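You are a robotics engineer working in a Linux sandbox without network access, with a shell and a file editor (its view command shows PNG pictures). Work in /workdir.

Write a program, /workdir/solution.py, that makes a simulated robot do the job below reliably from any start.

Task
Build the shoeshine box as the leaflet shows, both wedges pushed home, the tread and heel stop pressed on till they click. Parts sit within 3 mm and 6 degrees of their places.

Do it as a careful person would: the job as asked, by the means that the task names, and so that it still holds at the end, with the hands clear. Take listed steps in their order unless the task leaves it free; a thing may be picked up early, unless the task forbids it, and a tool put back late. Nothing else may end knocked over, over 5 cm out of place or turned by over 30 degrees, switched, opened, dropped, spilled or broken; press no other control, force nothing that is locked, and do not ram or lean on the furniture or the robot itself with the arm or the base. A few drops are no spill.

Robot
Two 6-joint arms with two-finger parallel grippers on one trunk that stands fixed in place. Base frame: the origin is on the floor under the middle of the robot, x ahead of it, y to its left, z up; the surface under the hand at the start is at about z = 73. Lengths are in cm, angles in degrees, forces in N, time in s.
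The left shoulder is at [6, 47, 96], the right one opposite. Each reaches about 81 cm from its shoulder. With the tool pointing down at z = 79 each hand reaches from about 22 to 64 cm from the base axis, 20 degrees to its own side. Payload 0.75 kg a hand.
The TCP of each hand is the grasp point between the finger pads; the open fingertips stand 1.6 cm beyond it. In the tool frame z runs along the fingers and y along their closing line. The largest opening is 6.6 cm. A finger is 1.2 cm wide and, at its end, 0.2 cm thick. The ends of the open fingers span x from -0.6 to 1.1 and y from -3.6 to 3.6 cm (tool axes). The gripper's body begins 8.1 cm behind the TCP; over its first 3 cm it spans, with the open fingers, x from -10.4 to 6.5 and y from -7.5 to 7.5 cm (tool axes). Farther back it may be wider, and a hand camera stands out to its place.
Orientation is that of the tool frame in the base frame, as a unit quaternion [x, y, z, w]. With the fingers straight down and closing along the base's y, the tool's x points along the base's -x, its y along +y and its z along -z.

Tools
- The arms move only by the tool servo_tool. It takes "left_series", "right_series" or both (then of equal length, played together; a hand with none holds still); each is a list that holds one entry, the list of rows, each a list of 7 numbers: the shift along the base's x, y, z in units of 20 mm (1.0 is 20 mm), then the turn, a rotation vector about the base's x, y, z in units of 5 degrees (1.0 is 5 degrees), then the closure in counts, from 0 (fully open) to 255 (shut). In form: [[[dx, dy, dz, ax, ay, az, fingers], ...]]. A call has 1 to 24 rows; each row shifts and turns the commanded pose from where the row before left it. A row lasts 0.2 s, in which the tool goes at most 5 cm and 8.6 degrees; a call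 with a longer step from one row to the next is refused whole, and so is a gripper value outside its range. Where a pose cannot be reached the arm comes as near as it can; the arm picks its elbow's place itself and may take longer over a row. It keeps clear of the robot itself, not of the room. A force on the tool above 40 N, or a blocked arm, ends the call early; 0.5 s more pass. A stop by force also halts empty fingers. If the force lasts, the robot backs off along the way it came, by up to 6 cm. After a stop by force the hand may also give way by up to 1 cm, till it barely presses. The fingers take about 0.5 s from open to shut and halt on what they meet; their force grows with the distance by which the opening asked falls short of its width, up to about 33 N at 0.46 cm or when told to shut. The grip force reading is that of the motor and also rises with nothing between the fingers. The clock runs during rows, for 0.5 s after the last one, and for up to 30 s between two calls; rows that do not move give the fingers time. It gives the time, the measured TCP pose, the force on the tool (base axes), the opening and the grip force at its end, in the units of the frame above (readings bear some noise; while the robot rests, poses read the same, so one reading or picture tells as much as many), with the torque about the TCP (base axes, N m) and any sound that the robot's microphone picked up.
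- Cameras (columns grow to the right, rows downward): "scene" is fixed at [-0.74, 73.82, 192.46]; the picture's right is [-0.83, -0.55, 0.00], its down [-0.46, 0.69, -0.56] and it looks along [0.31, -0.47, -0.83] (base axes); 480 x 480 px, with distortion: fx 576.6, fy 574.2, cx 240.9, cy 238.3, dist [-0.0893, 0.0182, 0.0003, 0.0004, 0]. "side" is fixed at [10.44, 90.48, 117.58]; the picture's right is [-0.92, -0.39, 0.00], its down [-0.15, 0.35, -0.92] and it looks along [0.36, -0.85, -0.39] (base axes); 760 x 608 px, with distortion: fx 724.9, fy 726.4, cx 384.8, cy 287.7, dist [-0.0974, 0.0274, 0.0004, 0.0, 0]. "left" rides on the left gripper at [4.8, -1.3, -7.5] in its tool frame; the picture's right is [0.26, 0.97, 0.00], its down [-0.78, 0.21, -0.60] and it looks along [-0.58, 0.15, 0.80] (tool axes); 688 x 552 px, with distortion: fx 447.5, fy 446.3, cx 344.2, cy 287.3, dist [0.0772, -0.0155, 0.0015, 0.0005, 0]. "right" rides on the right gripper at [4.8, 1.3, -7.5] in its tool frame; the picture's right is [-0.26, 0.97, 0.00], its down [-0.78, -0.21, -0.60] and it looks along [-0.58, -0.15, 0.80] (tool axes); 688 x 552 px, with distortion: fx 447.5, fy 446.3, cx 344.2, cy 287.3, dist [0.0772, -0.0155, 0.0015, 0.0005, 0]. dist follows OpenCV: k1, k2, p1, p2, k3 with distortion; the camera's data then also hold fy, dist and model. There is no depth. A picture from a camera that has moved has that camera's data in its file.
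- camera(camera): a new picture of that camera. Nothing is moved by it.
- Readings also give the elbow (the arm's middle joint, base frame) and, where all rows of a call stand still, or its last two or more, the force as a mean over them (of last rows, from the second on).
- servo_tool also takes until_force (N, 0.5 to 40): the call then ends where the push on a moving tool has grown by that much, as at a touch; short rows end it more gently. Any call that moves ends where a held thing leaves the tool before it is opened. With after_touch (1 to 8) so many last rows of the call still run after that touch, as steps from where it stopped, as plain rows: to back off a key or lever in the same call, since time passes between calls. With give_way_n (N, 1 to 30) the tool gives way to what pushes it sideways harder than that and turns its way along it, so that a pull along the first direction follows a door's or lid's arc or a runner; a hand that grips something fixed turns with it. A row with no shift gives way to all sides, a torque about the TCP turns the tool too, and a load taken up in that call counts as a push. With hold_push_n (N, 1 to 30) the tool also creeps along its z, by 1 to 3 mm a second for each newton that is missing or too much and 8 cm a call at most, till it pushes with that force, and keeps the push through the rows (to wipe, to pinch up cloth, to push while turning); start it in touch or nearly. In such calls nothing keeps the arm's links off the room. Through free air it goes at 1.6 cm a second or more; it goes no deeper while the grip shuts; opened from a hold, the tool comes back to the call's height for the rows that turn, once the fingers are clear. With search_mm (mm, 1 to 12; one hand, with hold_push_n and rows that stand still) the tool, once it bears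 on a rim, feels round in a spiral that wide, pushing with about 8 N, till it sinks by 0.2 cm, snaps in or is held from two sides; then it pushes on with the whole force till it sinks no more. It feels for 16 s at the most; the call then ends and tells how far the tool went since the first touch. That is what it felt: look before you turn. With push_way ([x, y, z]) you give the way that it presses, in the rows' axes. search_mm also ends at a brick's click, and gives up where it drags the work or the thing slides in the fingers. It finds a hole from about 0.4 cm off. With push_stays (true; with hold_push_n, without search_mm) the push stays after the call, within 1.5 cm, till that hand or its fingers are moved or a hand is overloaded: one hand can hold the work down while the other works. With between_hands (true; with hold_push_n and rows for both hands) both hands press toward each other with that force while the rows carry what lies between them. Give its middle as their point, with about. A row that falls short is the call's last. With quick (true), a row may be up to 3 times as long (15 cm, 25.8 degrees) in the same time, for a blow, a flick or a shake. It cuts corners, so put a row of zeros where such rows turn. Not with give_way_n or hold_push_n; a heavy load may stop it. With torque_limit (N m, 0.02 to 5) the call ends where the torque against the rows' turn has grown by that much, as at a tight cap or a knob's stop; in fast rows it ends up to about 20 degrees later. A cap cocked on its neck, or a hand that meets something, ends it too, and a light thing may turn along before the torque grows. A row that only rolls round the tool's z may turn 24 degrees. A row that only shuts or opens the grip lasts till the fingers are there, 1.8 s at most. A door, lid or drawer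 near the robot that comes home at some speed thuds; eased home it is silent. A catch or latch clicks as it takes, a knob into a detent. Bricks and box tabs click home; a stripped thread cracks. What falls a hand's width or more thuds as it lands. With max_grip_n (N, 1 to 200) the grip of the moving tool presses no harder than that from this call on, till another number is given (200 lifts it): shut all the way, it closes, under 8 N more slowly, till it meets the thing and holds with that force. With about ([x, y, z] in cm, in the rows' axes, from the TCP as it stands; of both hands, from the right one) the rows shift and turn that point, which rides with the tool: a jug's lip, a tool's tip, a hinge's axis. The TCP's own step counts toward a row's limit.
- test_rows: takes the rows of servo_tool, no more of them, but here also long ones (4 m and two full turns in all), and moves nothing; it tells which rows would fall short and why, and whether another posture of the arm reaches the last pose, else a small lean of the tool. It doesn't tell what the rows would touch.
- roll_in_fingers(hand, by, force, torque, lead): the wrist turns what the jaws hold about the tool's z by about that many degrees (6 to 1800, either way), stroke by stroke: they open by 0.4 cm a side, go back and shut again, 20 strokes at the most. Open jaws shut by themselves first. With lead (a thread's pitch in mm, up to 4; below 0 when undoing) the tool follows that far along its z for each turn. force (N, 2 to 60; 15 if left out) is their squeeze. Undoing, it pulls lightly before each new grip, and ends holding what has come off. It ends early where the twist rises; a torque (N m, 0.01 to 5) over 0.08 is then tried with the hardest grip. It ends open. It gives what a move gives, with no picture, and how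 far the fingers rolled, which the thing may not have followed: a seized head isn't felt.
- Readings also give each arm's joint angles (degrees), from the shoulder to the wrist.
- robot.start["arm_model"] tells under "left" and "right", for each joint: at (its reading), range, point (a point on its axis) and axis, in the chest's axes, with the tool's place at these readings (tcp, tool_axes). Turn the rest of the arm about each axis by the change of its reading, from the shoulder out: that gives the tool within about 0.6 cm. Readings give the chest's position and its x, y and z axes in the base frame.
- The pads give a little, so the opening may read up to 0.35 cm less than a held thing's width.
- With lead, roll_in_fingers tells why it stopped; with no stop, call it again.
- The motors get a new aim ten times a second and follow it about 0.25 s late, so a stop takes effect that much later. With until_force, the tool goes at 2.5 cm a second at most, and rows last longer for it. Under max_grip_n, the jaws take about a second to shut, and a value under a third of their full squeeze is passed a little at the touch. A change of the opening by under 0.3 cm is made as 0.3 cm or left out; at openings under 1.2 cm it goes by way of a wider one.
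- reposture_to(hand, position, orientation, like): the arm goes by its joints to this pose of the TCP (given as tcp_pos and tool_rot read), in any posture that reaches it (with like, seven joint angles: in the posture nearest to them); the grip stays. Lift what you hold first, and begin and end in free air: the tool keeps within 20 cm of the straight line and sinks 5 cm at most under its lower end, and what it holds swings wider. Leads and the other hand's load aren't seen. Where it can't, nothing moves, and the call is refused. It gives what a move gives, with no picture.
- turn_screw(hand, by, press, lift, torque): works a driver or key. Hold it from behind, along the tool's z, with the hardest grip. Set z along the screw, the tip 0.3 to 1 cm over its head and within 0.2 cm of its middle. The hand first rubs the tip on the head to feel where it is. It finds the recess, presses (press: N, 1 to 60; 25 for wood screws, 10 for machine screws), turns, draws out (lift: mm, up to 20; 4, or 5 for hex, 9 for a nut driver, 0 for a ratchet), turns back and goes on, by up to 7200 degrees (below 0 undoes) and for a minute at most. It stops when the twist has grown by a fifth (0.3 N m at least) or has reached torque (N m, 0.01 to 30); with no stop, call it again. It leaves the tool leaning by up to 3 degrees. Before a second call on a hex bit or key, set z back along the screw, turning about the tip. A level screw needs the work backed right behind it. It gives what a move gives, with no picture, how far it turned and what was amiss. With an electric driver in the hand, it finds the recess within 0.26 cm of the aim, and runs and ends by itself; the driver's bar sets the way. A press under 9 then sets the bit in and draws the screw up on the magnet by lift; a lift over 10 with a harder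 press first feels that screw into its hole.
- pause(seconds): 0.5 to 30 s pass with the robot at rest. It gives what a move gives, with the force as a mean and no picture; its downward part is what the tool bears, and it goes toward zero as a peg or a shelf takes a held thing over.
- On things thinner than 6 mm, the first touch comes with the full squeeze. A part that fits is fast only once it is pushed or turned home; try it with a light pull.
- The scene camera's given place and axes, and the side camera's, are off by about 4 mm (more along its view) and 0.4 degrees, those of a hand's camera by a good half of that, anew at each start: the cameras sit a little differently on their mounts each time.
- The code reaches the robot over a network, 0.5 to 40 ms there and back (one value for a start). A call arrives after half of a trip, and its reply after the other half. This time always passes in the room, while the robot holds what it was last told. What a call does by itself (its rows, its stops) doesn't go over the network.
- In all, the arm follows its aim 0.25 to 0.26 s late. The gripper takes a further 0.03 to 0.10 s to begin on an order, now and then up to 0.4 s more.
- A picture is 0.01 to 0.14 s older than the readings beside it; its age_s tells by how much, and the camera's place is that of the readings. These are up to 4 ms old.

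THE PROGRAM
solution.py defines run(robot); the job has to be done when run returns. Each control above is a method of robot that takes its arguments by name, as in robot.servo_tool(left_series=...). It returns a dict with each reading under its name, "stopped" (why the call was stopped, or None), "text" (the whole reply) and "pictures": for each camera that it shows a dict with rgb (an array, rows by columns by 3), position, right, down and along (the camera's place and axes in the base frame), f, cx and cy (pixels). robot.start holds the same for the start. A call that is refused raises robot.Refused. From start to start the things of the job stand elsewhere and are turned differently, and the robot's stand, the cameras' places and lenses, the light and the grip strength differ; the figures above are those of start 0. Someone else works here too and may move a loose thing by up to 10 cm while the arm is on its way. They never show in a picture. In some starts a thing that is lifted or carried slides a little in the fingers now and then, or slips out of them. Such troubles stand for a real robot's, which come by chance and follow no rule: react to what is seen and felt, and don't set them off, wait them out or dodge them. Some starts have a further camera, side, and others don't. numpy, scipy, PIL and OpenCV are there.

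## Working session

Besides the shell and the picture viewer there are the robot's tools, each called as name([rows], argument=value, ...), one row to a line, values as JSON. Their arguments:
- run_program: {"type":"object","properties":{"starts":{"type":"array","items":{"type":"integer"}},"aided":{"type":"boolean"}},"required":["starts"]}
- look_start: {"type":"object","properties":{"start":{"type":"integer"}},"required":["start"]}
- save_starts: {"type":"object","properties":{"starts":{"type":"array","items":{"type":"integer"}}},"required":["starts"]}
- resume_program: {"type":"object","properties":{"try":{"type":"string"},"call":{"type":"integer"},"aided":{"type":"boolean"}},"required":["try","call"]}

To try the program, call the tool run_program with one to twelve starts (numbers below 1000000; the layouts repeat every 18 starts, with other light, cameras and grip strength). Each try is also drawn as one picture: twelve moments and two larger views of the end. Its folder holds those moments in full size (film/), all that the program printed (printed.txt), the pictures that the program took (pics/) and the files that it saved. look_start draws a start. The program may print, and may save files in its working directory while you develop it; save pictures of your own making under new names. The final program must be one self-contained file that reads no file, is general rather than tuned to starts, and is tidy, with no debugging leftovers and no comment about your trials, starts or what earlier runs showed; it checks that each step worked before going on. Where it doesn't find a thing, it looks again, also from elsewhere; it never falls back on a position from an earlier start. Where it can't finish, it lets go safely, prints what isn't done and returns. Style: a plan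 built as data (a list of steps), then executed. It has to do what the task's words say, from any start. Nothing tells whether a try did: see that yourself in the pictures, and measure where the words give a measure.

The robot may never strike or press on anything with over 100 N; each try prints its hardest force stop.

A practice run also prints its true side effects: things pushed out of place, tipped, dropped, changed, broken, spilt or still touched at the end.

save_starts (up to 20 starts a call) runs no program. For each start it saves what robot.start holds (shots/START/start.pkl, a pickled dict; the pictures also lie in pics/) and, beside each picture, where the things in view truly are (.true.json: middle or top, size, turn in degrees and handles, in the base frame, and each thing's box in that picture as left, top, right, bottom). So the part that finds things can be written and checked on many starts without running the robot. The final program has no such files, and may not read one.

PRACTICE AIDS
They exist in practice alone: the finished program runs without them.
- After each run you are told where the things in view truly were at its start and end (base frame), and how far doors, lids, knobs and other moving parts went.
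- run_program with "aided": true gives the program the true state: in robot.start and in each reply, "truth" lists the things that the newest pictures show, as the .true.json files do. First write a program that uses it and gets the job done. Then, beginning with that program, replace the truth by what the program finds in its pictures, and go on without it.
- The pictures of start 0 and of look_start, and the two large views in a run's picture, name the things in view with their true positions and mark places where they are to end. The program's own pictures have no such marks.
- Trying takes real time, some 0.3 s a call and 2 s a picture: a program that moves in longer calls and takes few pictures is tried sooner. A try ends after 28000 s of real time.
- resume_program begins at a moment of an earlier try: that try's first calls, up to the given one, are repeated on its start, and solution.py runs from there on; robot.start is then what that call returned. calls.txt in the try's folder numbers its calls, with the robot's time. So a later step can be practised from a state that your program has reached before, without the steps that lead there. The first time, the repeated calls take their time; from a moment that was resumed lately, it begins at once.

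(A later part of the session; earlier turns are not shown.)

```bash
cd /workdir; cat > /tmp/t1.py <<'E'
exec(open('/workdir/dev/lab.py').read())
for run,call in (('032_start130',1052),('030_start112',1102)):
    shop=ck(run,call); shop.rig.reply={'clock':5}
    part=shop.loose(FOOTREST)[0]; p0=part.pose.copy()
    for h in shop.loose(HEEL): h.pose=shifted(h.pose,np.r_[np.array([27.3,-3.7])-h.middle[:2],0])
    print(run,[(t.kind.name,t.middle,round(heading(t.pose))) for t in shop.scene.things if t.seat is None], shop.scene.surroundings.edge)
    if run.endswith('130'): cv2.imwrite('/tmp/a.png',planview(shop))
    for dx in (-0.6,-0.3,0,0.3,0.6,1.0):
        part.pose=shifted(p0,dx*X)
        t=time.time(); r=best_rake(shop,part)
        print(dx,'take %.1f'%taking_cost(shop,part,shop.scene.but(part)), r and (r[0].side,r[1][:3,2],r[2],r[3],[h.kind.name for h in r[4]]), [round(float(taking_cost(shop,Thing(FOOTREST,shifted(part.pose,f*X)),shop.scene.but(part))),1) for f in (0.9,1.5,1.6,2.2,2.4,3,3.5,3.9,4.5)], 'gap %.1f'%gap_between([part],shop.scene.of(TRAY)))
E
timeout 400 python /tmp/t1.py
```

```text
032_start130 [('rack', array([38.66, 40.32, 74.6 ]), -87), ('fittings board', array([ 41.26, -24.05,  74.23]), -84), ('footrest', array([ 23.98, -26.32,  73.59]), -93), ('tread', array([ 36.75, -20.02,  75.28]), -14), ('heel stop', array([27.3 , -3.7 , 73.71]), -91)] 19.1
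-0.6 take inf ('right', array([-0.47, -0.17, -0.87]), array([ 1.  , -0.05,  0.  ]), array([ 4.49, -0.22,  0.  ]), []) [inf, inf, inf, inf, 7.0, 2.3, 2.3, 2.3, 2.3] gap 5.9
-0.3 take inf ('right', array([-0.38, -0.32, -0.87]), array([ 1.  , -0.05,  0.  ]), array([ 3.  , -0.15,  0.  ]), []) [inf, inf, inf, 3.6, 2.4, 2.3, 2.3, 2.3, 2.3] gap 5.6
0 take inf ('right', array([-0.24, -0.09, -0.97]), array([ 1.  , -0.05,  0.  ]), array([ 3.  , -0.15,  0.  ]), []) [inf, inf, inf, 2.3, 2.3, 2.3, 2.3, 2.3, 2.3] gap 5.4
0.3 take inf ('right', array([-0.2 , -0.17, -0.97]), array([ 1.  , -0.05,  0.  ]), array([ 3.  , -0.15,  0.  ]), []) [inf, 7.0, 3.6, 2.3, 2.3, 2.3, 2.3, 2.3, 2.3] gap 5.1
0.6 take inf ('right', array([-0.2 , -0.17, -0.97]), array([ 1.  , -0.05,  0.  ]), array([ 2.2 , -0.11,  0.  ]), []) [inf, 2.4, 2.3, 2.3, 2.3, 2.3, 2.3, 2.3, 4.3] gap 4.8
1.0 take inf ('right', array([-0.24, -0.09, -0.97]), array([ 1.  , -0.05,  0.  ]), array([ 2.2 , -0.11,  0.  ]), []) [3.6, 2.3, 2.3, 2.3, 2.3, 2.3, 2.3, 2.3, inf] gap 4.4
030_start112 [('rack', array([38.74, 40.32, 74.6 ]), -87), ('fittings board', array([ 41.3 , -24.  ,  74.22]), -84), ('footrest', array([ 24.01, -26.27,  73.58]), -93), ('tread', array([ 36.93, -20.09,  75.34]), -14), ('heel stop', array([27.3 , -3.7 , 73.62]), 98)] 19.1
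-0.6 take inf ('right', array([-0.38, -0.32, -0.87]), array([ 1.  , -0.05,  0.  ]), array([ 4.49, -0.22,  0.  ]), []) [inf, inf, inf, inf, 3.9, 2.6, 2.6, 2.6, 2.6] gap 6.0
-0.3 take inf ('right', array([-0.26,  0.  , -0.97]), array([ 1.  , -0.05,  0.  ]), array([ 3.  , -0.15,  0.  ]), []) [inf, inf, inf, 3.4, 2.7, 2.6, 2.6, 2.6, 2.6] gap 5.7
0 take inf ('right', array([-0.24, -0.09, -0.97]), array([ 1.  , -0.05,  0.  ]), array([ 3.  , -0.15,  0.  ]), []) [inf, inf, inf, 2.6, 2.6, 2.6, 2.6, 2.6, 2.6] gap 5.4
0.3 take inf ('right', array([-0.2 , -0.17, -0.97]), array([ 1.  , -0.05,  0.  ]), array([ 3.  , -0.15,  0.  ]), []) [inf, 3.9, 3.4, 2.6, 2.6, 2.6, 2.6, 2.6, 2.6] gap 5.1
0.6 take inf ('right', array([-0.2 , -0.17, -0.97]), array([ 1.  , -0.05,  0.  ]), array([ 2.2 , -0.11,  0.  ]), []) [inf, 2.7, 2.6, 2.6, 2.6, 2.6, 2.6, 2.6, 3.1] gap 4.8
1.0 take inf ('right', array([-0.2 , -0.17, -0.97]), array([ 1.  , -0.05,  0.  ]), array([ 2.2 , -0.11,  0.  ]), []) [3.4, 2.6, 2.6, 2.6, 2.6, 2.6, 2.6, 2.6, inf] gap 4.4
```

```bash
cd /workdir; sed -n 1085,1125p runs/035_start148/calls.txt | tr '\n' ';'; echo; cat > /tmp/t1.py <<'E'
exec(open('/workdir/dev/lab.py').read())
shop=ck('032_start130',1052); shop.rig.reply={'clock':5}
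part=shop.loose(FOOTREST)[0]; p0=part.pose.copy()
for h in shop.loose(HEEL): h.pose=shifted(h.pose,np.r_[np.array([27.3,-3.7])-h.middle[:2],0])
seat=SEATS[FOOTREST][0]; pose,shifts=approach(FOOTREST,target(shop,FOOTREST,seat))
for dyaw in (-10,-5,0,5,10,15):
  for dx in (1,1.5,2,3,4,4.6):
    part.pose=shifted(p0@at(yaw=dyaw),dx*X)
    take=taking_cost(shop,part,shop.scene.but(part)); d=best_transfer(shop,part,pose,shifts).cost
    r=best_rake(shop,part) if not np.isfinite(take) else 'x'
    print(dyaw,dx,'take %.1f direct %.1f'%(take,d),'gap %.1f'%gap_between([part],shop.scene.of(TRAY)), r if len(r)<2 else (r[0].side,r[2],r[3]),flush=True)
E
timeout 500 python /tmp/t1.py
```

```text
1085 2410.2 s servo_tool;1086 2411.3 s servo_tool;1087 2411.3 s camera;1088 2416.8 s servo_tool;1089 2420.5 s servo_tool;1090 2420.5 s camera;1091 2426.0 s servo_tool;1092 2431.3 s servo_tool;1093 2433.0 s servo_tool;1094 2433.1 s camera;1095 2440.7 s servo_tool;1096 2444.1 s servo_tool;1097 2445.8 s servo_tool;1098 2447.7 s servo_tool;1099 2451.9 s servo_tool;1100 2453.6 s servo_tool;1101 2456.0 s servo_tool;1102 2461.7 s servo_tool;1103 2464.9 s servo_tool;1104 2466.2 s servo_tool;1105 2466.2 s camera;1106 2471.6 s servo_tool;1107 2476.8 s servo_tool;1108 2476.8 s camera;1109 2482.2 s servo_tool;1110 2483.7 s servo_tool;1111 2483.8 s camera;1112 2497.4 s servo_tool;1113 2499.9 s servo_tool;1114 2502.7 s servo_tool;1115 2502.7 s camera;1116 2508.2 s servo_tool;1117 2510.6 s servo_tool;1118 2510.6 s camera;1119 2513.2 s servo_tool;1120 2513.2 s camera;1121 2516.2 s servo_tool;1122 2516.2 s camera;1123 2518.6 s servo_tool;1124 2518.6 s camera;1125 2521.0 s servo_tool;
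-10 1 take 2.9 direct 4.0 gap 3.2 x
-10 1.5 take 2.4 direct 4.0 gap 2.7 x
-10 2 take 2.3 direct 4.0 gap 2.2 x
-10 3 take 2.3 direct 4.0 gap 1.2 x
-10 4 take 2.3 direct 4.0 gap 0.2 x
-10 4.6 take 2.3 direct 6.1 gap -0.4 x
-5 1 take inf direct inf gap 3.8 ('right', array([ 0.99, -0.14,  0.  ]), array([ 1.49, -0.2 ,  0.  ]))
-5 1.5 take 2.9 direct 4.0 gap 3.3 x
-5 2 take 2.3 direct 4.0 gap 2.8 x
-5 3 take 2.3 direct 4.0 gap 1.8 x
-5 4 take 2.3 direct 4.0 gap 0.8 x
-5 4.6 take 2.3 direct 6.1 gap 0.2 x
0 1 take inf direct inf gap 4.4 ('right', array([ 1.  , -0.05,  0.  ]), array([ 2.2 , -0.11,  0.  ]))
0 1.5 take inf direct inf gap 3.9 ('right', array([ 1.  , -0.05,  0.  ]), array([ 1.5 , -0.07,  0.  ]))
0 2 take 2.8 direct 4.0 gap 3.4 x
0 3 take 2.3 direct 4.0 gap 2.4 x
0 4 take 2.3 direct 4.0 gap 1.4 x
0 4.6 take 2.3 direct 4.6 gap 0.8 x
5 1 take inf direct inf gap 4.9 ('right', array([1.  , 0.04, 0.  ]), array([2.2 , 0.08, 0.  ]))
5 1.5 take inf direct inf gap 4.4 ('right', array([1.  , 0.04, 0.  ]), array([1.5 , 0.06, 0.  ]))
5 2 take 6.7 direct inf gap 3.9 x
5 3 take 2.3 direct 3.9 gap 2.9 x
5 4 take 2.3 direct 3.9 gap 2.0 x
5 4.6 take 2.3 direct 3.9 gap 1.4 x
10 1 take inf direct inf gap 4.9 ('right', array([0.99, 0.12, 0.  ]), array([2.18, 0.27, 0.  ]))
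10 1.5 take inf direct inf gap 4.4 ('right', array([0.99, 0.12, 0.  ]), array([2.18, 0.27, 0.  ]))
10 2 take 5.1 direct inf gap 3.9 x
10 3 take 2.3 direct 4.4 gap 2.9 x
10 4 take 2.3 direct 3.9 gap 1.9 x
10 4.6 take 2.3 direct 3.9 gap 1.3 x
15 1 take inf direct inf gap 4.5 ('right', array([0.98, 0.21, 0.  ]), array([2.93, 0.63, 0.  ]))
15 1.5 take 4.7 direct inf gap 4.0 x
15 2 take 4.5 direct inf gap 3.5 x
15 3 take 2.4 direct inf gap 2.5 x
15 4 take 2.3 direct 3.9 gap 1.5 x
15 4.6 take 2.3 direct 3.9 gap 0.9 x
```

```bash
cd /workdir; cat runs/035_start148/pics/1167_right.json | head -c 1200; echo; cat runs/035_start148/pics/000_right.json | head -c 900; echo; sed -n 1,60p src/20_vision.py; grep -n "FOOTREST = " -A8 src/10_parts.py
```

```text
{"position": [42.95, -53.26, 89.11], "right": [-0.403, -0.6093, -0.6829], "down": [-0.6794, -0.3009, 0.6694], "along": [-0.6133, 0.7336, -0.2927], "f": 447.5, "cx": 344.2, "cy": 287.3, "fy": 446.3, "dist": [0.0772, -0.0155, 0.0015, 0.0005, 0], "model": "radial", "age_s": 0.111}
{"position": [30.26, -3.3, 106.14], "right": [0.2531, 0.9673, -0.0164], "down": [0.7817, -0.1945, 0.5926], "along": [0.57, -0.1627, -0.8053], "f": 447.5, "cx": 344.2, "cy": 287.3, "fy": 446.3, "dist": [0.0772, -0.0155, 0.0015, 0.0005, 0], "model": "radial", "age_s": 0.124}


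# ---------------------------------------------------------------- pictures

VIEW_SPREAD = np.array([0.03] * 3 + [0.08] * 3)
STAND = Thing(PLATFORM, frame())


class View:
    """One picture of a hand camera, with the joint readings and openings of both arms."""

    def __init__(self, side, picture, readings, calibration):
        self.side, self.readings, self.rgb = side, readings, picture["rgb"]
        self.matrix = np.array([[picture["f"], 0, picture["cx"]], [0, picture["fy"], picture["cy"]], [0, 0, 1]])
        self.dist = np.array(picture["dist"], float)
        axes = Rotation.from_matrix(np.c_[picture["right"], picture["down"], picture["along"]]).as_matrix()
        self.mount = inverse(Linkage(side).forward(readings[side][0])) @ frame(axes, picture["position"])
        self.drift = {}
        self.calibrate(calibration)

    def imagined(self, readings, calibration):
        """The view that this camera would have at other readings."""
        view = copy.copy(self)
        view.readings, view.drift = readings, {}
        view.calibrate(calibration)
        return view

    def calibrate(self, calibration):
        self.arms = {side: Posture(calibration[side], *reading) for side, reading in self.readings.items()}
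        self.pose = self.arms[self.side].tool @ self.mount @ calibration[self.side].lens

    @property
    def eye(self):
        return self.pose[:3, 3]

    def levers(self):
        """How the camera shifts and turns with the faults of both arms."""
        arm = self.arms[self.side]
        return np.hstack([arm.linkage.levers(arm.q, self.pose) * (side == self.side) for side in SIDES])

    def project(self, points):
        """Pixels, and whether they lie in the picture."""
        p = carry(inverse(self.pose), points)
        x, y = (np.clip(p[..., k] / np.maximum(p[..., 2], 0.1), -1.3, 1.3) for k in (0, 1))
        k1, k2, p1, p2, k3 = self.dist
        r = x * x + y * y
        gain = 1 + r * (k1 + r * (k2 + r * k3))
        u = self.matrix[0, 0] * (x * gain + 2 * p1 * x * y + p2 * (r + 2 * x * x)) + self.matrix[0, 2]
        v = self.matrix[1, 1] * (y * gain + p1 * (r + 2 * y * y) + 2 * p2 * x * y) + self.matrix[1, 2]
        rows, columns = self.rgb.shape[:2]
        return np.stack([u, v], -1), (p[..., 2] > 2) & (u > 3) & (u < columns - 4) & (v > 3) & (v < rows - 4)

    def rays(self, pixels):
        flat = cv2.undistortPoints(np.array(pixels, float)[:, None], self.matrix, self.dist)[:, 0]
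        return np.c_[flat, np.ones(len(flat))]

    def shows(self, points, things=()):
        """Which points are in the picture and hidden neither by the robot nor by the things."""
        shown = self.project(points)[1]
        for side, arm in self.arms.items():
155:FOOTREST = Kind("footrest", [Prism(
156-    [mirrored(SOLE, 1), disc(1.27, 5), disc(1.27, -5), disc(0.55, 2.8), disc(0.55, 7.2),
157-     disc(0.55, -7.6, 1.3), disc(0.55, -7.6, -1.3)], 0, 1.2)], "grey", turns=(0,), over=(0, 180))
158-TREAD = Kind("tread", [Prism([mirrored(TREAD_END)], 0, 0.7, spacing=0.2),
159-                       peg(0.5, -0.8, 0.2, 2.2), peg(0.5, -0.8, 0.2, -2.2)], "black", (0, 180))
160-HEEL = Kind("heel stop", [Prism([oblong(3.6, 1.0)], 0.2, 1.2, radius=0.2, spacing=0.15),
161-                          peg(0.5, -0.8, 0.2, 1.3), peg(0.5, -0.8, 0.2, -1.3)], "brass", (90, 180, 0))
162-SLOTS = list(zip((SIDE, SIDE, DIVIDER, DIVIDER, END, END), np.arange(-2.5, 3) * 5.4))
163-CHEEKS = [(y + side * (kind.half[1] + 0.45) + dy, z) for kind, y in SLOTS for side in (-1, 1)
```

```bash
cd /workdir; sed -n '/^def lying_ways/,$p' src/25_finding.py; sed -n '/^class Linkage/,/^def linkages/p' src/00_geometry.py | head -50
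```

```text
def lying_ways(kind, rolls=None):
    return [[Thing(kind, kind.resting(turn(X, roll)))] for roll in rolls or kind.rolls]


def right_way_up(views, things, known):
    """A wedge looks much the same upside down, so both ways are tried."""
    if things[0].kind is not WEDGE:
        return things
    ways = [[Thing(WEDGE, things[0].pose @ flip)] for flip in (frame(), WEDGE_OVER)]
    return max(ways, key=lambda way: tried(views, way, known, 0.1, 0.3, True) + 0.02 * way[0].pose[2, 2])


def find(views, table, bodies, known, free=False, hint=None, wrong=()):
    """Finds one of the bodies (lists of things, the likeliest first) and returns it where it is, or None.

    A hint is the body where it was last seen. A free body may lie on others, or lean on them.
    Things that were wrongly taken for it are passed over.
    """
    kind = bodies[0][0].kind
    doubtful, sure = DOUBTFUL.get(kind, 0.52), 0.8 if kind.reach < 4 else 0.62
    tries = [near_hint(views, hint, known, free)] if hint else []
    if hint and tries[0][0] > sure:
        return right_way_up(views, tries[0][1], known)
    atlas = Atlas(views, kind.colour, table, [*known, *wrong] if kind.colour != "grey" else ())
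    tries = [(belief + 0.07, things) for belief, things in tries]
    trays = [thing for thing in known if thing.kind is TRAY and kind in SMALL_KINDS]
    origins = [thing.middle for thing in [*(hint or wrong)[:1], *trays]]
    tries.append(anywhere(views, atlas, bodies, known, free, [0, 1.4] if free else [0], origins))
    if free and max(belief for belief, _ in tries) < 0.6:
        tops = [thing.skin[:, 2].max() - TABLE for thing in known if np.min(remoteness(thing.skin, origins)) == 0]
        raised = np.unique(np.round(tops)) if kind.colour == "grey" else np.arange(3, max(tops, default=0) + 1, 1.5)
        leaning = lying_ways(kind, (30, 60, 120, 150)) if kind.reach > 5 and kind.colour != "grey" else []
        for ways, heights in ((leaning, [0]), (bodies, raised[(raised > 2) & (raised < 23)])):
            if len(ways) and len(heights) and max(belief for belief, _ in tries) < sure:
                belief, things = anywhere(views, atlas, ways, known, free, heights, origins)
                tries.append((belief - 0.04, things))
    belief, best = max(tries, key=lambda pair: pair[0])
    note("   found", kind.name, np.array([t[0] for t in tries]), best and best[0].middle, best and best[0].pose[2, :3])
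    return right_way_up(views, best, known) if belief > doubtful else None


def table_plan(things, usable=None):
    """A function that tells how far points lie, seen from above, from the things and from what is not usable."""
    free = np.ones(MAP_SIZE[1::-1], np.uint8) if usable is None else usable.copy()
    for thing in things:
        cv2.fillConvexPoly(free, cv2.convexHull(cells_of(thing.skin)), 0)
    gaps = (cv2.distanceTransform(free, cv2.DIST_L2, 5) - cv2.distanceTransform(1 - free, cv2.DIST_L2, 5)) * CELL

    def gap(points):
        cells = cells_of(points).clip(0, np.subtract(MAP_SIZE[:2], 1))
        return gaps[cells[..., 1], cells[..., 0]]

    return gap


class Surroundings:
    """Which part of the table top is there for the work, and the room taken by whatever else stands about."""

    CORNER, SIZE = np.array([0, -90, TABLE]), (110, 180, 50)

    def __init__(self, views, pairs, things, table):
        kit, self.edge = np.vstack([thing.skin for thing in things]), table.edge
        rim = cv2.convexHull(cells_of(np.vstack([kit, kit * Y + self.edge * X])))
        self.top = cv2.fillConvexPoly(np.zeros(MAP_SIZE[1::-1], np.uint8), rim, 1)
        inside = table_plan([], self.top)
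        self.top = cv2.dilate(self.top, np.ones((9, 9)))
        edge, end = cells_of(np.array([table.edge, table.end]))
        self.top[:end + 1] = self.top[:, :edge] = 0

        points, miss, sine = meetings(np.array([view.pose for view in views]), pairs)
        points = points[(np.abs(miss) < 0.003) & (sine > 0.12) & (points[:, 2] > TABLE + 1) & (points[:, 0] > 22)]
        points = points[cKDTree(points).query_ball_point(points, 0.5, return_length=True) > 2]
        points = points[(np.min([thing.distance(points) for thing in things], 0) > 1.5) & (inside(points) < 5)]
        gaudy = Atlas(views, "gaudy", table, things)
        spots = np.argwhere(np.dstack([gaudy.level(k) for k in range(0, 45, 3)]) > 0.6)
        spots = MAP_CORNER + CELL * spots[:, (1, 0, 2)] * (1, 1, 3)
        apart_from = table_plan([thing for thing in things if thing.kind.reach < 4 or thing.kind is TRAY])
        points = np.vstack([points, spots[(inside(spots) < -1.5) & (apart_from(spots) > 9) & (spots[:, 0] > 22)]])
        grid = np.stack(np.meshgrid(*map(np.arange, self.SIZE[:2]), indexing="ij"), -1)
        height = np.minimum(0.9 * (-inside(grid + self.CORNER[:2]) - 7), 12)
        height[:19] = -1
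        cells = np.round(points - self.CORNER).astype(int)
        cells = cells[((cells >= 0) & (cells < self.SIZE)).all(1)]
        np.maximum.at(height, (cells[:, 0], cells[:, 1]), cells[:, 2])
        self.field = (distance_transform_edt(np.arange(self.SIZE[2]) > height[..., None]) - 1.5).astype(np.float32)

    def distance(self, points):
        cells = np.round(points - self.CORNER).astype(int).clip(0, np.subtract(self.SIZE, 1))
        return self.field[cells[..., 0], cells[..., 1], cells[..., 2]]
class Linkage:
    """An arm's kinematics, from joint readings to true poses.

    Its fault holds what the readings do not show, each in units of its usual size (FAULTS): the offsets
    of the six joints, shift and tilt of the arm's base, and shift and turn of its camera.
    """

    def __init__(self, side, fault=np.zeros(len(FAULTS))):
        self.side, self.sign, self.fault = side, SIDES[side], fault
        self.offsets, shift, tilt, lens_shift, lens_turn = np.split(fault * FAULTS, [6, 9, 11, 14])
        self.base = frame(spin([*tilt, 0]), shift + (6, -47 * self.sign, 96))
        self.shoulder, self.lens = self.base[:3, 3], frame(spin(lens_turn), lens_shift)

    def chain(self, q):
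        """Tool pose, and a point on and the direction of each joint's axis."""
        s, q = self.sign, q + self.offsets
        waist = self.base[:3, :3] @ turn(Z, s * q[..., 0])
        elbow = self.shoulder + (waist @ turn(Y, q[..., 1] + CRANK))[..., 2] * UPPER_ARM
        fore = waist @ turn(Y, q[..., 1] + q[..., 2] - 90)
        wrist = elbow + fore[..., 0] * FOREARM
        bent = fore @ turn(X, s * q[..., 3]) @ turn(Y, q[..., 4])
        tool = frame(bent @ turn(X, s * q[..., 5]) @ FLANGE, wrist + bent[..., 0] * HAND)
        base = np.broadcast_to(self.shoulder, elbow.shape)
        axes = [s * waist[..., 2], waist[..., 1], waist[..., 1], s * fore[..., 0], bent[..., 1], s * bent[..., 0]]
        return tool, np.stack([base, base, elbow, wrist, wrist, wrist], -2), np.stack(axes, -2)

    def forward(self, q):
        return self.chain(q)[0]

    def solve(self, tool):
        """Joint angles for tool poses, elbow up and wrist bent down; NaN where the arm is too short."""
        s, tool = self.sign, inverse(self.base) @ tool
        wrist = tool[..., :3, 3] - HAND * tool[..., :3, 2]
        cosine = ((wrist ** 2).sum(-1) - UPPER_ARM ** 2 - FOREARM ** 2) / (2 * UPPER_ARM * FOREARM)
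        bend = np.arccos(np.where(np.abs(cosine) <= 1, cosine, np.nan))
        lean = (np.arctan2(np.hypot(wrist[..., 0], wrist[..., 1]), wrist[..., 2])
                - np.arctan2(FOREARM * np.sin(bend), UPPER_ARM + FOREARM * cosine))
        swing = np.arctan2(wrist[..., 1], wrist[..., 0])
        fore = turn(Z, np.degrees(swing)) @ turn(Y, np.degrees(lean + bend) - 90)
        m = np.swapaxes(fore, -1, -2) @ tool[..., :3, :3] @ FLANGE.T
        angles = [s * swing, lean, bend, s * np.arctan2(m[..., 1, 0], -m[..., 2, 0]),
                  np.arccos(np.clip(m[..., 0, 0], -1, 1)), s * np.arctan2(m[..., 0, 1], m[..., 0, 2])]
        return np.degrees(np.stack(angles, -1)) + [0, -CRANK, CRANK, 0, 0, 0] - self.offsets

    def twists(self, q, point):
        """How a point that rides with the tool shifts and turns for one degree of each joint (6 x 6)."""
        _, pivots, axes = self.chain(q)
        return np.vstack([np.radians(np.cross(axes, point - pivots)).T, axes.T])

    def levers(self, q, camera):
```

```bash
cd /workdir; cat > dev/clean.py <<'E'
exec(open('/workdir/dev/lab.py').read())
import json
def pic(run,n):
    f=glob.glob(f'/workdir/runs/{run}/pics/{n:03d}_[lr]*.json')[0]; j=json.load(open(f)); side=os.path.basename(f)[:-5].split('_')[1]
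    j['rgb']=cv2.imread(f[:-5]+'.png')[...,::-1].copy(); return side,j
def mount_of(run,side):
    s=1 if side=='right' else -1
    R=Rotation.from_matrix(np.c_[[-0.2588*s,0.9659,0],[-0.775,-0.2077*s,-0.597],[-0.5767,-0.1545*s,0.8022]]).as_matrix()
    return frame(R,(4.8,1.3*s,-7.5))
def view_of(run,n,cal,other=None):
    side,j=pic(run,n); axes=Rotation.from_matrix(np.c_[j['right'],j['down'],j['along']]).as_matrix()
    q=Linkage(side).solve(frame(axes,j['position'])@inverse(mount_of(run,side)))
    readings={h:((q,6.6) if h==side else (PARK if other is None else other,6.6)) for h in SIDES}
    return View(side,j,readings,cal)
def numbers(run): return sorted(int(os.path.basename(f).split('_')[0]) for f in glob.glob(f'/workdir/runs/{run}/pics/*.json') if not os.path.basename(f).startswith('000'))
def surveyed(run):
    shop=ck('032_start130',56); shop.rig.reply={'clock':5}
    shop.rig.calibration.update({h:Linkage(h) for h in SIDES}); shop.scene.things=[]; shop.scene.shunned=[]
    shop.understand([view_of(run,n,shop.rig.calibration) for n in numbers(run)[:22]])
    return shop
E
cat > /tmp/t1.py <<'E'
exec(open('/workdir/dev/clean.py').read())
run='035_start148'
shop=surveyed(run)
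print([(t.kind.name,t.middle,round(heading(t.pose))) for t in shop.scene.things], shop.scene.surroundings.edge)
cv2.imwrite('/tmp/a.png',planview(shop))
site=at(42.5-0.5,3.0,TABLE,95); shop.site=site
keep=shop.scene.of(RACK,TRAY,FOOTREST,TREAD,HEEL)
box=[]
for k in (FLOOR,END,SIDE,DIVIDER,BRIDGE,WEDGE,PILLAR):
    for s in SEATS[k]:
        t=Thing(k,site@s); t.seat=s; box.append(t)
shop.scene.things=keep+box
part=shop.loose(FOOTREST)[0]; heel=shop.loose(HEEL)[0]; tread=shop.loose(TREAD)[0]
heel.pose=at(27.3,-3.7)@HEEL.resting(turn(X,90)); tread.pose=at(36.8,-20.1,75.3,-14)@frame(place=-TREAD.middle)
pose,shifts=approach(FOOTREST,target(shop,FOOTREST,SEATS[FOOTREST][0]))
for ns in ((1112,1115,1119),(1167,1170,1173),(1229,1231,1234),(1288,1290,1293)):
    if ns[0]==1167: part.pose=shifted(part.pose,3*X)
    V=[view_of(run,n,shop.rig.calibration) for n in ns]
    ok=shop.find_again(V,part)
    print(ns,ok,part.middle,heading(part.pose),part.pose[2,:3],'take',taking_cost(shop,part,shop.scene.but(part)),'direct',best_transfer(shop,part,pose,shifts).cost, 'gap',gap_between([part],shop.scene.of(TRAY)))
    r=best_rake(shop,part); print('  rake',r and (r[0].side,r[2],r[3]))
pickle.dump(1,open('/tmp/x','wb'))
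E
timeout 500 python /tmp/t1.py
```

```text
   0    found side board [0.88] [25.1  39.54 77.23] [-0. -0.  1.]
   0    found floor [0.87] [49.06  4.02 73.76] [ 0. -0.  1.]
   0    found bridge [0.9] [25.64  4.18 73.6 ] [-0. -0.  1.]
   0    found fittings board [0.84] [ 41.04 -23.92  74.18] [-0. -0.  1.]
   0    found footrest [0.75] [ 23.86 -26.17  73.57] [ 0. -0.  1.]
   0    found tread [0.78] [44.06 -1.04 75.44] [-0. -0.  1.]
   0    found pillar [0.68] [ 55.88 -14.75  75.81] [0. 0. 1.]
   0    found pillar [0.62] [ 32.35 -38.7   75.84] [-0.  0.  1.]
   0    found wedge [0.77] [34.47  8.58 73.79] [0. 0. 1.]
   0    found wedge [0.77] [ 44.02 -41.34  73.8 ] [0. 0. 1.]
   0    found heel stop [0.68] [ 43.66 -15.87  75.07] [ 0.  1. -0.]
[('side board', array([25.13, 39.57, 77.3 ]), -87), ('side board', array([30.54, 39.89, 77.3 ]), -87), ('divider', array([35.93, 40.22, 77.29]), -87), ('divider', array([41.33, 40.53, 77.29]), -87), ('end board', array([46.74, 40.83, 83.25]), -87), ('end board', array([52.14, 41.15, 83.25]), -87), ('rack', array([38.57, 40.32, 74.6 ]), -87), ('floor', array([49.21,  4.  , 73.85]), 95), ('bridge', array([25.74,  4.15, 73.71]), 91), ('fittings board', array([ 41.22, -23.98,  74.21]), -84), ('footrest', array([ 23.91, -26.27,  73.59]), -93), ('tread', array([44.06, -1.04, 75.44]), -154), ('pillar', array([ 55.88, -14.75,  75.81]), 158), ('pillar', array([ 32.35, -38.7 ,  75.84]), -40), ('wedge', array([34.48,  8.58, 73.8 ]), -138), ('wedge', array([ 44.02, -41.34,  73.8 ]), -127), ('heel stop', array([ 43.66, -15.87,  75.07]), -108)] 18.8
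   0    hint footrest 0.71 [ 0.06 -0.01 -0.11]
(1112, 1115, 1119) True [ 23.97 -26.27  73.48] -93.04335847330742 [-0.    0.01  1.  ] take inf direct inf gap 5.3
  rake ('right', array([ 1.  , -0.05,  0.  ]), array([ 3.  , -0.16,  0.  ]))
   0    hint footrest 0.54 [-0.03 -0.01 -0.16]
   0    scan footrest 0.57 [ 0.   -0.09 -0.15]
   0    scan footrest 0.57 [ 0.   -0.09 -0.15]
   0    scan footrest 0.57 [ 0.   -0.09 -0.15]
   0    scan footrest 0.57 [ 0.   -0.09 -0.15]
   0    scan footrest 0.57 [ 0.   -0.09 -0.15]
   0    found footrest [0.64 0.55] [ 26.97 -26.37  73.33] [-0.  0.  1.]
(1167, 1170, 1173) True [ 26.97 -26.37  73.33] -94.76039855411882 [-0.  0.  1.] take inf direct inf gap 2.1000001430511475
  rake ()
   0    hint footrest 0.51 [ 0.02 -0.06  0.09]
   0    scan footrest 0.51 [ 0.02 -0.06  0.09]
   0    scan footrest 0.51 [ 0.02 -0.06  0.09]
   0    scan footrest 0.51 [ 0.02 -0.06  0.09]
   0    scan footrest 0.51 [ 0.02 -0.06  0.09]
   0    found footrest [0.58 0.46 0.13] [ 26.99 -26.43  73.42] [-0. -0.  1.]
(1229, 1231, 1234) True [ 26.99 -26.43  73.42] -95.32134208934445 [-0. -0.  1.] take inf direct inf gap 2.0
  rake ()
   0    hint footrest 0.5 [-0.09  0.03  0.  ]
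   0    scan footrest 0.51 [-0.09  0.03  0.01]
   0    scan footrest 0.56 [-0.06  0.04  0.05]
   0    scan footrest 0.56 [-0.06  0.04  0.05]
   0    found footrest [0.63 0.54] [ 26.93 -26.38  73.47] [-0.   -0.01  1.  ]
(1288, 1290, 1293) True [ 26.93 -26.38  73.47] -94.385328805147 [-0.   -0.01  1.  ] take inf direct inf gap 2.200000047683716
  rake ()
```

```bash
cd /workdir; sed -n '/^def tried/,/^def lying_ways/p' src/25_finding.py; grep -n "def resting" -A8 src/10_parts.py; sed -n '/^class Thing/,$p' src/10_parts.py; grep -hE "found (footrest|bridge|wedge|heel|tread)" runs/03[24]_*/out.txt | sed -E 's/\[ +/[/g' | awk '{k=$3; n=NF; z=$(n-3); gsub(/\]/,"",z); if (z+0<74.0) {c[k]++; if (!(k in m)|| z+0<m[k]) m[k]=z+0; s[k]+=z}} END{for(k in c) print k,c[k],s[k]/c[k],m[k]}'
```

```text
def tried(views, things, known, lift, tilt, free):
    """Fits a guess to the edges in the views, and says how believable it is then."""
    shaped = [thing for thing in things if thing.kind.colour]
    views, before = [copy.copy(view) for view in nearest_views(views, shaped, known)], shaped[0].pose
    if len(views) < 2:
        return 0.0
    swing = min(25 / shaped[0].kind.reach, 8)
    for scale in (1, 0.4):
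        group = Group(shaped, lying(0.3, swing, lift, tilt * swing) * scale)
        fit(views, [group], known + things, 12, view_spread=0.7, most=70)
    for thing in things[len(shaped):]:
        thing.pose = shaped[0].pose @ inverse(before) @ thing.pose
    shown = np.mean([len(nearest_views(views, [thing], known)) > 1 for thing in shaped])
    if not free:
        return group.support * shown
    sunk = max([np.mean(other.distance(things[0].skin) < -0.15) for other in known], default=0)
    return group.support * shown - 0.5 * max(abs(footing(things[0], known)) - 0.15, 0) - sunk


def tumbles(views, things, known):
    """The best few motions, tilts included, for bringing a body onto edges near it."""
    kind = things[0].kind
    lengths = np.hypot(np.roll(kind.half, 1), np.roll(kind.half, 2))
    wide = spread(things[0].pose, (0.8, 0.8, 0.8), np.minimum(55 / lengths, 25))
    return scan(nearest_views(views, things, known, 5), Group(things, wide), known + things, 2)


def guesses(views, body, motion, middle, known, free):
    """Poses worth a try for a body that was roughly found, each with how free it is to rise and to tilt."""
    level = at(*carry(motion, middle)[:2], yaw=heading(motion)) @ at(*-middle[:2])
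    for flip in (frame(), at(*middle[:2], yaw=180) @ at(*-middle[:2])):
        yield level @ flip, 0.15, 0.05
        if free:
            lowest = max(carry(motion, middle)[2] - middle[2] - 2, 0)
            lift = next((z for z in np.arange(lowest, 30, 0.1) if abs(footing(
                Thing(body[0].kind, at(z=z) @ level @ flip @ body[0].pose), known)) < 0.06), 0)
            if lift > 0.4:
                yield at(z=lift) @ level @ flip, 0.15, 0.05
            yield motion @ flip, 0.25, 1.0
    if free:
        for better in tumbles(views, moved(body, motion), known):
            yield better @ motion, 0.25, 1.0


def moved(things, motion):
    return [replace(thing, pose=motion @ thing.pose) for thing in things]


def racked(thing, known):
    return thing.pose[2, 2] > 0.98 and abs(thing.skin[:, 2].min() - TABLE - 0.8) < 0.4 and any(
        other.kind is RACK and other.distance(thing.skin).min() < 0.3 for other in known)


def near_hint(views, hint, known, free):
    """Looks for a body where it was last seen, and round about. Returns how believable the best try is, and that."""
    kind, best = hint[0].kind, moved(hint, frame())
    belief = tried(views, best, known, 0.1, 0.3 if free else 0.05, free)
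    note("   hint", kind.name, belief, best[0].middle - hint[0].middle)
    others = []
    if belief < 0.62 and kind.reach > 4:
        wide = spread(hint[0].pose, (9, 0.2, 0.1), (3, 0.5, 1)) if racked(hint[0], known) else lying(3.2, 14)
        others += list(scan(nearest_views(views, hint, known, 5), Group(hint, wide), known + hint))
    if belief < 0.62 and free:
        others += list(tumbles(views, hint, known))
    for motion in others:
        things = moved(hint, motion)
        belief, best = max((belief, best), (tried(views, things, known, 0.1, 0.3 if free else 0.05, free), things),
                           key=lambda pair: pair[0])
        note("   scan", kind.name, belief, best[0].middle - hint[0].middle)
    return belief, best


def anywhere(views, atlas, bodies, known, free, heights, origins):
    """Looks for any of the bodies all over the table. Returns how believable the best try is, and that."""
    kind, most, best, options = bodies[0][0].kind, 0.0, None, []
    middles = [np.mean([thing.middle for thing in body if thing.kind.colour == kind.colour], 0) for body in bodies]
    for rank, body in enumerate(bodies):
        alike = [thing for thing in body if thing.kind.colour == kind.colour]
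        found = (sum((hunt_by_outline(atlas, body[0], known, height) for height in heights), [])
                 if kind.colour == "grey" else hunt_by_colour(atlas, alike, free, heights, origins))
        options += [(score, carry(motion, middles[rank]), rank, motion) for motion, score in found if score > 0.15]
    options.sort(key=lambda option: -option[0])
    for tries in range(6):
        if not options or most > (0.64 if tries > 2 or kind.reach > 5 else 0.78):
            break
        top, place = options[0][:2]
        here = {option[2]: option[3] for option in options[::-1]
                if np.linalg.norm((option[1] - place)[:2]) < 1.5 and option[0] > 0.7 * top}
        options = [option for option in options if np.linalg.norm((option[1] - place)[:2]) >= 1.5]
        for rank in sorted(here):
            for motion, lift, tilt in guesses(views, bodies[rank], here[rank], middles[rank], known, free):
                things = moved(bodies[rank], motion)
                belief = tried(views, things, known, lift, tilt, free) - 0.03 * (rank > 0) - 0.03 * tilt
                belief -= remoteness(things[0].middle, origins)
                if belief > most:
                    most, best = belief, things
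                if most > 0.85:
                    return most, best
    return most, best


def lying_ways(kind, rolls=None):
126:    def resting(self, rotation, height=TABLE):
127-        """The pose with this turn in which it lies at a height, its middle over the origin."""
128-        place = -rotation @ self.middle
129-        return frame(rotation, (place[0], place[1], height - (self.hull @ rotation[2]).min()))
130-
131-
132-SOLE = [(-9.2, 0.95), (-8.9, 1.55), (-8.5, 2.0), (-8, 2.3), (-7, 2.53), (-6, 2.6), (-5, 2.6), (-4, 2.53), (-3, 2.35),
133-        (-2, 2.1), (-1, 2.0), (0, 2.05), (1, 2.2), (2, 2.45), (3, 2.7), (4, 2.85), (5, 2.9), (6, 2.8), (7, 2.5),
134-        (8, 1.95), (9.2, 0.9)]
class Thing:
    kind: Kind
    pose: np.ndarray
    seat: np.ndarray = None
    home: bool = False

    @property
    def middle(self):
        return carry(self.pose, self.kind.middle)

    def distance(self, points):
        return self.kind.distance(carry(inverse(self.pose), points))

    @property
    def skin(self):
        return carry(self.pose, self.kind.skin)


def stocked_rack():
    """The rack with the six boards that stand in it at first."""
    return [Thing(kind, at(0, y, 0.8) @ kind.resting(np.eye(3))) for kind, y in SLOTS] + [Thing(RACK, at(z=TABLE))]
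wedge 40 55.3517 0
footrest 18 69.4539 0
bridge 18 69.49 0
tread 37 19.9257 0
heel 45 47.4753 0
```

```bash
cd /workdir; cat > /tmp/t1.py <<'E'
exec(open('/workdir/dev/clean.py').read())
run='035_start149'
shop=surveyed(run)
part=shop.loose(TREAD)[0]; floor=shop.scene.of(FLOOR)[0]
shop.find_again([view_of(run,n,shop.rig.calibration) for n in (74,78,81)],floor)
choose_site(shop,3)
for ns in ((87,91,95),(108,112,115),(189,192,196)):
    V=[view_of(run,n,shop.rig.calibration) for n in ns]
    ok=shop.find_again(V,part)
    low=carry(part.pose,TREAD.hull)[:,2].min()
    print(ns,ok,part.middle,heading(part.pose),part.pose[2,:3],'low',low,'take',taking_cost(shop,part,shop.scene.but(part)), 'gap',gap_between([part],[floor]))
    r=best_rake(shop,part); print('  rake',r and (r[0].side,r[2],r[3]))
    for dz in (0.05,0.1,0.2):
        p=Thing(TREAD,shifted(part.pose,dz*Z)); print('   dz',dz,taking_cost(shop,p,shop.scene.but(part)))
import collections
D=collections.defaultdict(list)
for f in sorted(glob.glob('/workdir/runs/034_*/ck*.pkl'))[::3]:
    s=restore(f)[0]
    for t in s.loose():
        z=carry(t.pose,t.kind.hull)[:,2].min()-TABLE
        if z<0.5: D[t.kind.name].append(round(z,3))
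for k,v in D.items(): print(k,np.percentile(sorted(set(v)),[0,10,50,90,100]))
E
timeout 550 python /tmp/t1.py | grep -v "scan\|hint"
```

```text
   0    found side board [0.87] [41.31 39.76 77.19] [-0.  0.  1.]
   0    found floor [0.92] [49.37  3.53 73.71] [-0.  0.  1.]
   0    found bridge [0.93] [31.19  0.95 73.54] [-0. -0.  1.]
   0    found fittings board [0.82] [ 51.66 -30.19  74.1 ] [0. 0. 1.]
   0    found footrest [0.85] [ 31.   -30.3   73.58] [ 0. -0.  1.]
   0    found tread [0.86] [58.13 -5.89 73.7 ] [0. 0. 1.]
   0    found pillar [0.66] [ 63.75 -34.69  75.77] [0. 0. 1.]
   0    found pillar [0.65] [ 63.7  -25.88  75.8 ] [-0.  0.  1.]
   0    found wedge [0.91] [ 39.1  -29.74  73.8 ] [-0. -0.  1.]
   0    found wedge [0.9] [ 38.65 -39.17  73.81] [0. 0. 1.]
   0    found heel stop [0.8] [ 34.44 -20.68  74.13] [ 0.  0. -1.]
   0 site 8.4 [44.  2.] 91.0 from [49.39  3.49] 70.81 to 91.0 False
   0    found tread [0.77 0.7 ] [58.1  -5.85 73.65] [0. 0. 1.]
(87, 91, 95) True [58.1  -5.85 73.65] 112.44510142291115 [0. 0. 1.] low 72.9054482376815 take inf gap 0.10000000149011612
  rake ('right', array([0.61, 0.79, 0.  ]), array([0.91, 1.19, 0.  ]))
   dz 0.05 inf
   dz 0.1 inf
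   dz 0.2 6.5694311407612105
   0    found tread [0.35 0.68] [58.66 -5.43 73.62] [0.   0.38 0.92]
(108, 112, 115) True [58.66 -5.43 73.62] 113.43567685326948 [0.   0.38 0.92] low 72.80222668504055 take inf gap 0.6000000238418579
  rake ()
   dz 0.05 inf
   dz 0.1 7.486313359373925
   dz 0.2 6.233978911016809
   0    found tread [0.72 0.6 ] [58.69 -5.53 73.7 ] [0.02 0.39 0.92]
(189, 192, 196) True [58.69 -5.53 73.7 ] 113.6266057268357 [0.02 0.39 0.92] low 72.85194364079027 take 7.0126960490719945 gap 0.699999988079071
  rake ()
   dz 0.05 6.386366467783411
   dz 0.1 5.934052392787107
   dz 0.2 5.882068904918373
heel stop [-0.08 -0.07  0.04  0.07  0.1 ]
bridge [-0.07 -0.07 -0.01  0.    0.01]
footrest [-0.   -0.    0.    0.02  0.04]
pillar [-0.06  0.    0.03  0.16  0.31]
wedge [-0.05 -0.05  0.02  0.06  0.08]
tread [-0.16 -0.15 -0.13  0.18  0.31]
divider [-0.03 -0.03 -0.03 -0.03 -0.03]
```

```bash
cd /workdir; cat > /tmp/e.py <<'E'
exec(open('/tmp/ed.py').read())
sub('50','''            thing.pose = min(found[0].pose @ kind.twins, key=lambda pose: apart(pose, thing.pose)[1])
''','''            pose = min(found[0].pose @ kind.twins, key=lambda pose: apart(pose, thing.pose)[1])
            sunk = TABLE - carry(pose, kind.hull)[:, 2].min()
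            thing.pose = shifted(pose, max(sunk, 0) * Z)
''')
E
python /tmp/e.py; python /tmp/t2.py 035_start143 330 420; echo; python /tmp/t2.py 035_start147 325 420
```

```text
378
1317l(37,0|110) 1319l(34,10|113) 1321l(48,8|109) 1324l(37,36|112) 1326l(43,3|115) 1328l(43,12|116) 1330l(32,35|116) 1332l(64,37|120) 1336r(40,-50|112) 1339r(45,-44|113) 1341r(48,-43|108) 1343r(41,-3|108) 1345r(47,-14|113) 1347r(53,-3|117) 1350r(43,-36|113) 1352r(40,-1|113) 1354r(47,-8|118) 1356r(36,-40|115) 1358r(50,-40|110) 1362r(30,-11|81) 1365r(36,-21|90) 1368r(31,-22|88) 1371r(35,-13|87) 1385r(29,-13|85) 1392r(33,-11|90) 1395r(32,-5|94) 1398r(29,-9|98) 1401r(30,-20|87) 1414r(51,93|96) 1417l(43,-28|115) 1420l(69,-1|112) 1425l(70,-1|112) 1426r(50,86|94) 1428l(70,-1|112) 1430l(52,1|117) 1432l(88,-1|106) 1443l(89,-1|106) 1444r(52,95|97) 1446l(148,-13|98) 1448l(130,-60|98) 1474l(61,5|110) 1475r(43,21|109) 1479r(86,-18|97) 1482r(47,79|104) 1483l(61,5|110) 1484r(47,79|104) 1487l(81,11|103) 1489l(129,-60|98)

373
1309l(41,-3|113) 1311l(39,14|112) 1313l(46,0|115) 1316l(44,35|115) 1318l(31,3|110) 1321l(44,13|118) 1323l(30,37|114) 1325l(57,37|115) 1329r(37,-49|111) 1332r(43,-45|112) 1334r(48,-43|109) 1336r(41,-2|111) 1338r(41,-14|113) 1340r(48,-1|117) 1343r(40,-32|114) 1345r(37,2|113) 1347r(40,-12|114) 1349r(27,-38|113) 1351r(50,-39|114) 1354r(42,-38|86) 1357r(31,-40|85) 1360r(43,-37|85) 1362r(43,-37|86) 1373r(36,-24|84) 1383r(22,-25|90) 1386r(47,-49|84) 1389r(39,-27|95) 1392r(42,-30|83) 1403r(41,0|105) 1406l(149,-37|100) 1408l(133,-70|100) 1413l(134,-70|100) 1414r(41,0|104) 1416l(132,-70|99) 1418l(150,-37|100) 1420l(134,-69|101) 1433l(135,-70|101) 1434r(41,-1|107) 1436l(131,-69|98) 1438l(100,12|105) 1464l(65,3|109) 1465r(47,21|109) 1469r(80,-20|98) 1472r(36,119|104) 1473l(65,3|109) 1474r(36,119|105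) 1477l(99,10|102) 1479l(129,-69|98)
```

```bash
cd /workdir; python /tmp/t2.py 035_start143 318 331; python /tmp/t2.py 035_start147 312 326; python - <<'E'
import glob,os,subprocess
for run,last in (('035_start143',1310),('035_start147',1303)):
    ns=sorted(int(os.path.basename(f).split('_')[0]) for f in glob.glob(f'/workdir/runs/{run}/pics/*.json'))
    print(run,[n for n in ns if last-60<n<last+3])
E
```

```text
378
1271l(132,-56|100) 1282l(132,-57|100) 1283r(56,130|101) 1285l(101,-83|99) 1287l(128,-55|98) 1292r(29,-11|81) 1295r(37,-14|88) 1297r(35,-13|90) 1302r(29,-22|86) 1310l(42,48|112) 1313l(45,42|112) 1315l(42,37|107) 1317l(37,0|110)
373
1262l(69,-27|106) 1264l(52,-104|100) 1273l(51,-104|100) 1274r(74,132|102) 1276l(123,-66|98) 1279l(1,-89|98) 1285r(44,-33|81) 1288r(35,-33|85) 1291r(41,-38|77) 1294r(36,-34|88) 1302l(42,47|111) 1305l(50,40|117) 1307l(43,40|106) 1309l(41,-3|113)
035_start143 [1252, 1254, 1266, 1267, 1269, 1271, 1282, 1283, 1285, 1287, 1292, 1295, 1297, 1302, 1310]
035_start147 [1244, 1246, 1248, 1258, 1259, 1262, 1264, 1273, 1274, 1276, 1279, 1285, 1288, 1291, 1294, 1302, 1305]
```

```bash
cd /workdir; python dev/pick.py 035_start143 4 0.55 1292 1295 1297 1302 1362 1365 1368 1371; cp /tmp/a.png /tmp/b.png; python dev/pick.py 035_start147 4 0.55 1285 1288 1291 1294 1354 1357 1360 1362; python - <<'E'
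import cv2,numpy as np
cv2.imwrite('/tmp/a.png',np.vstack([cv2.imread('/tmp/b.png'),cv2.imread('/tmp/a.png')]))
E
```

```text
(no output)
```

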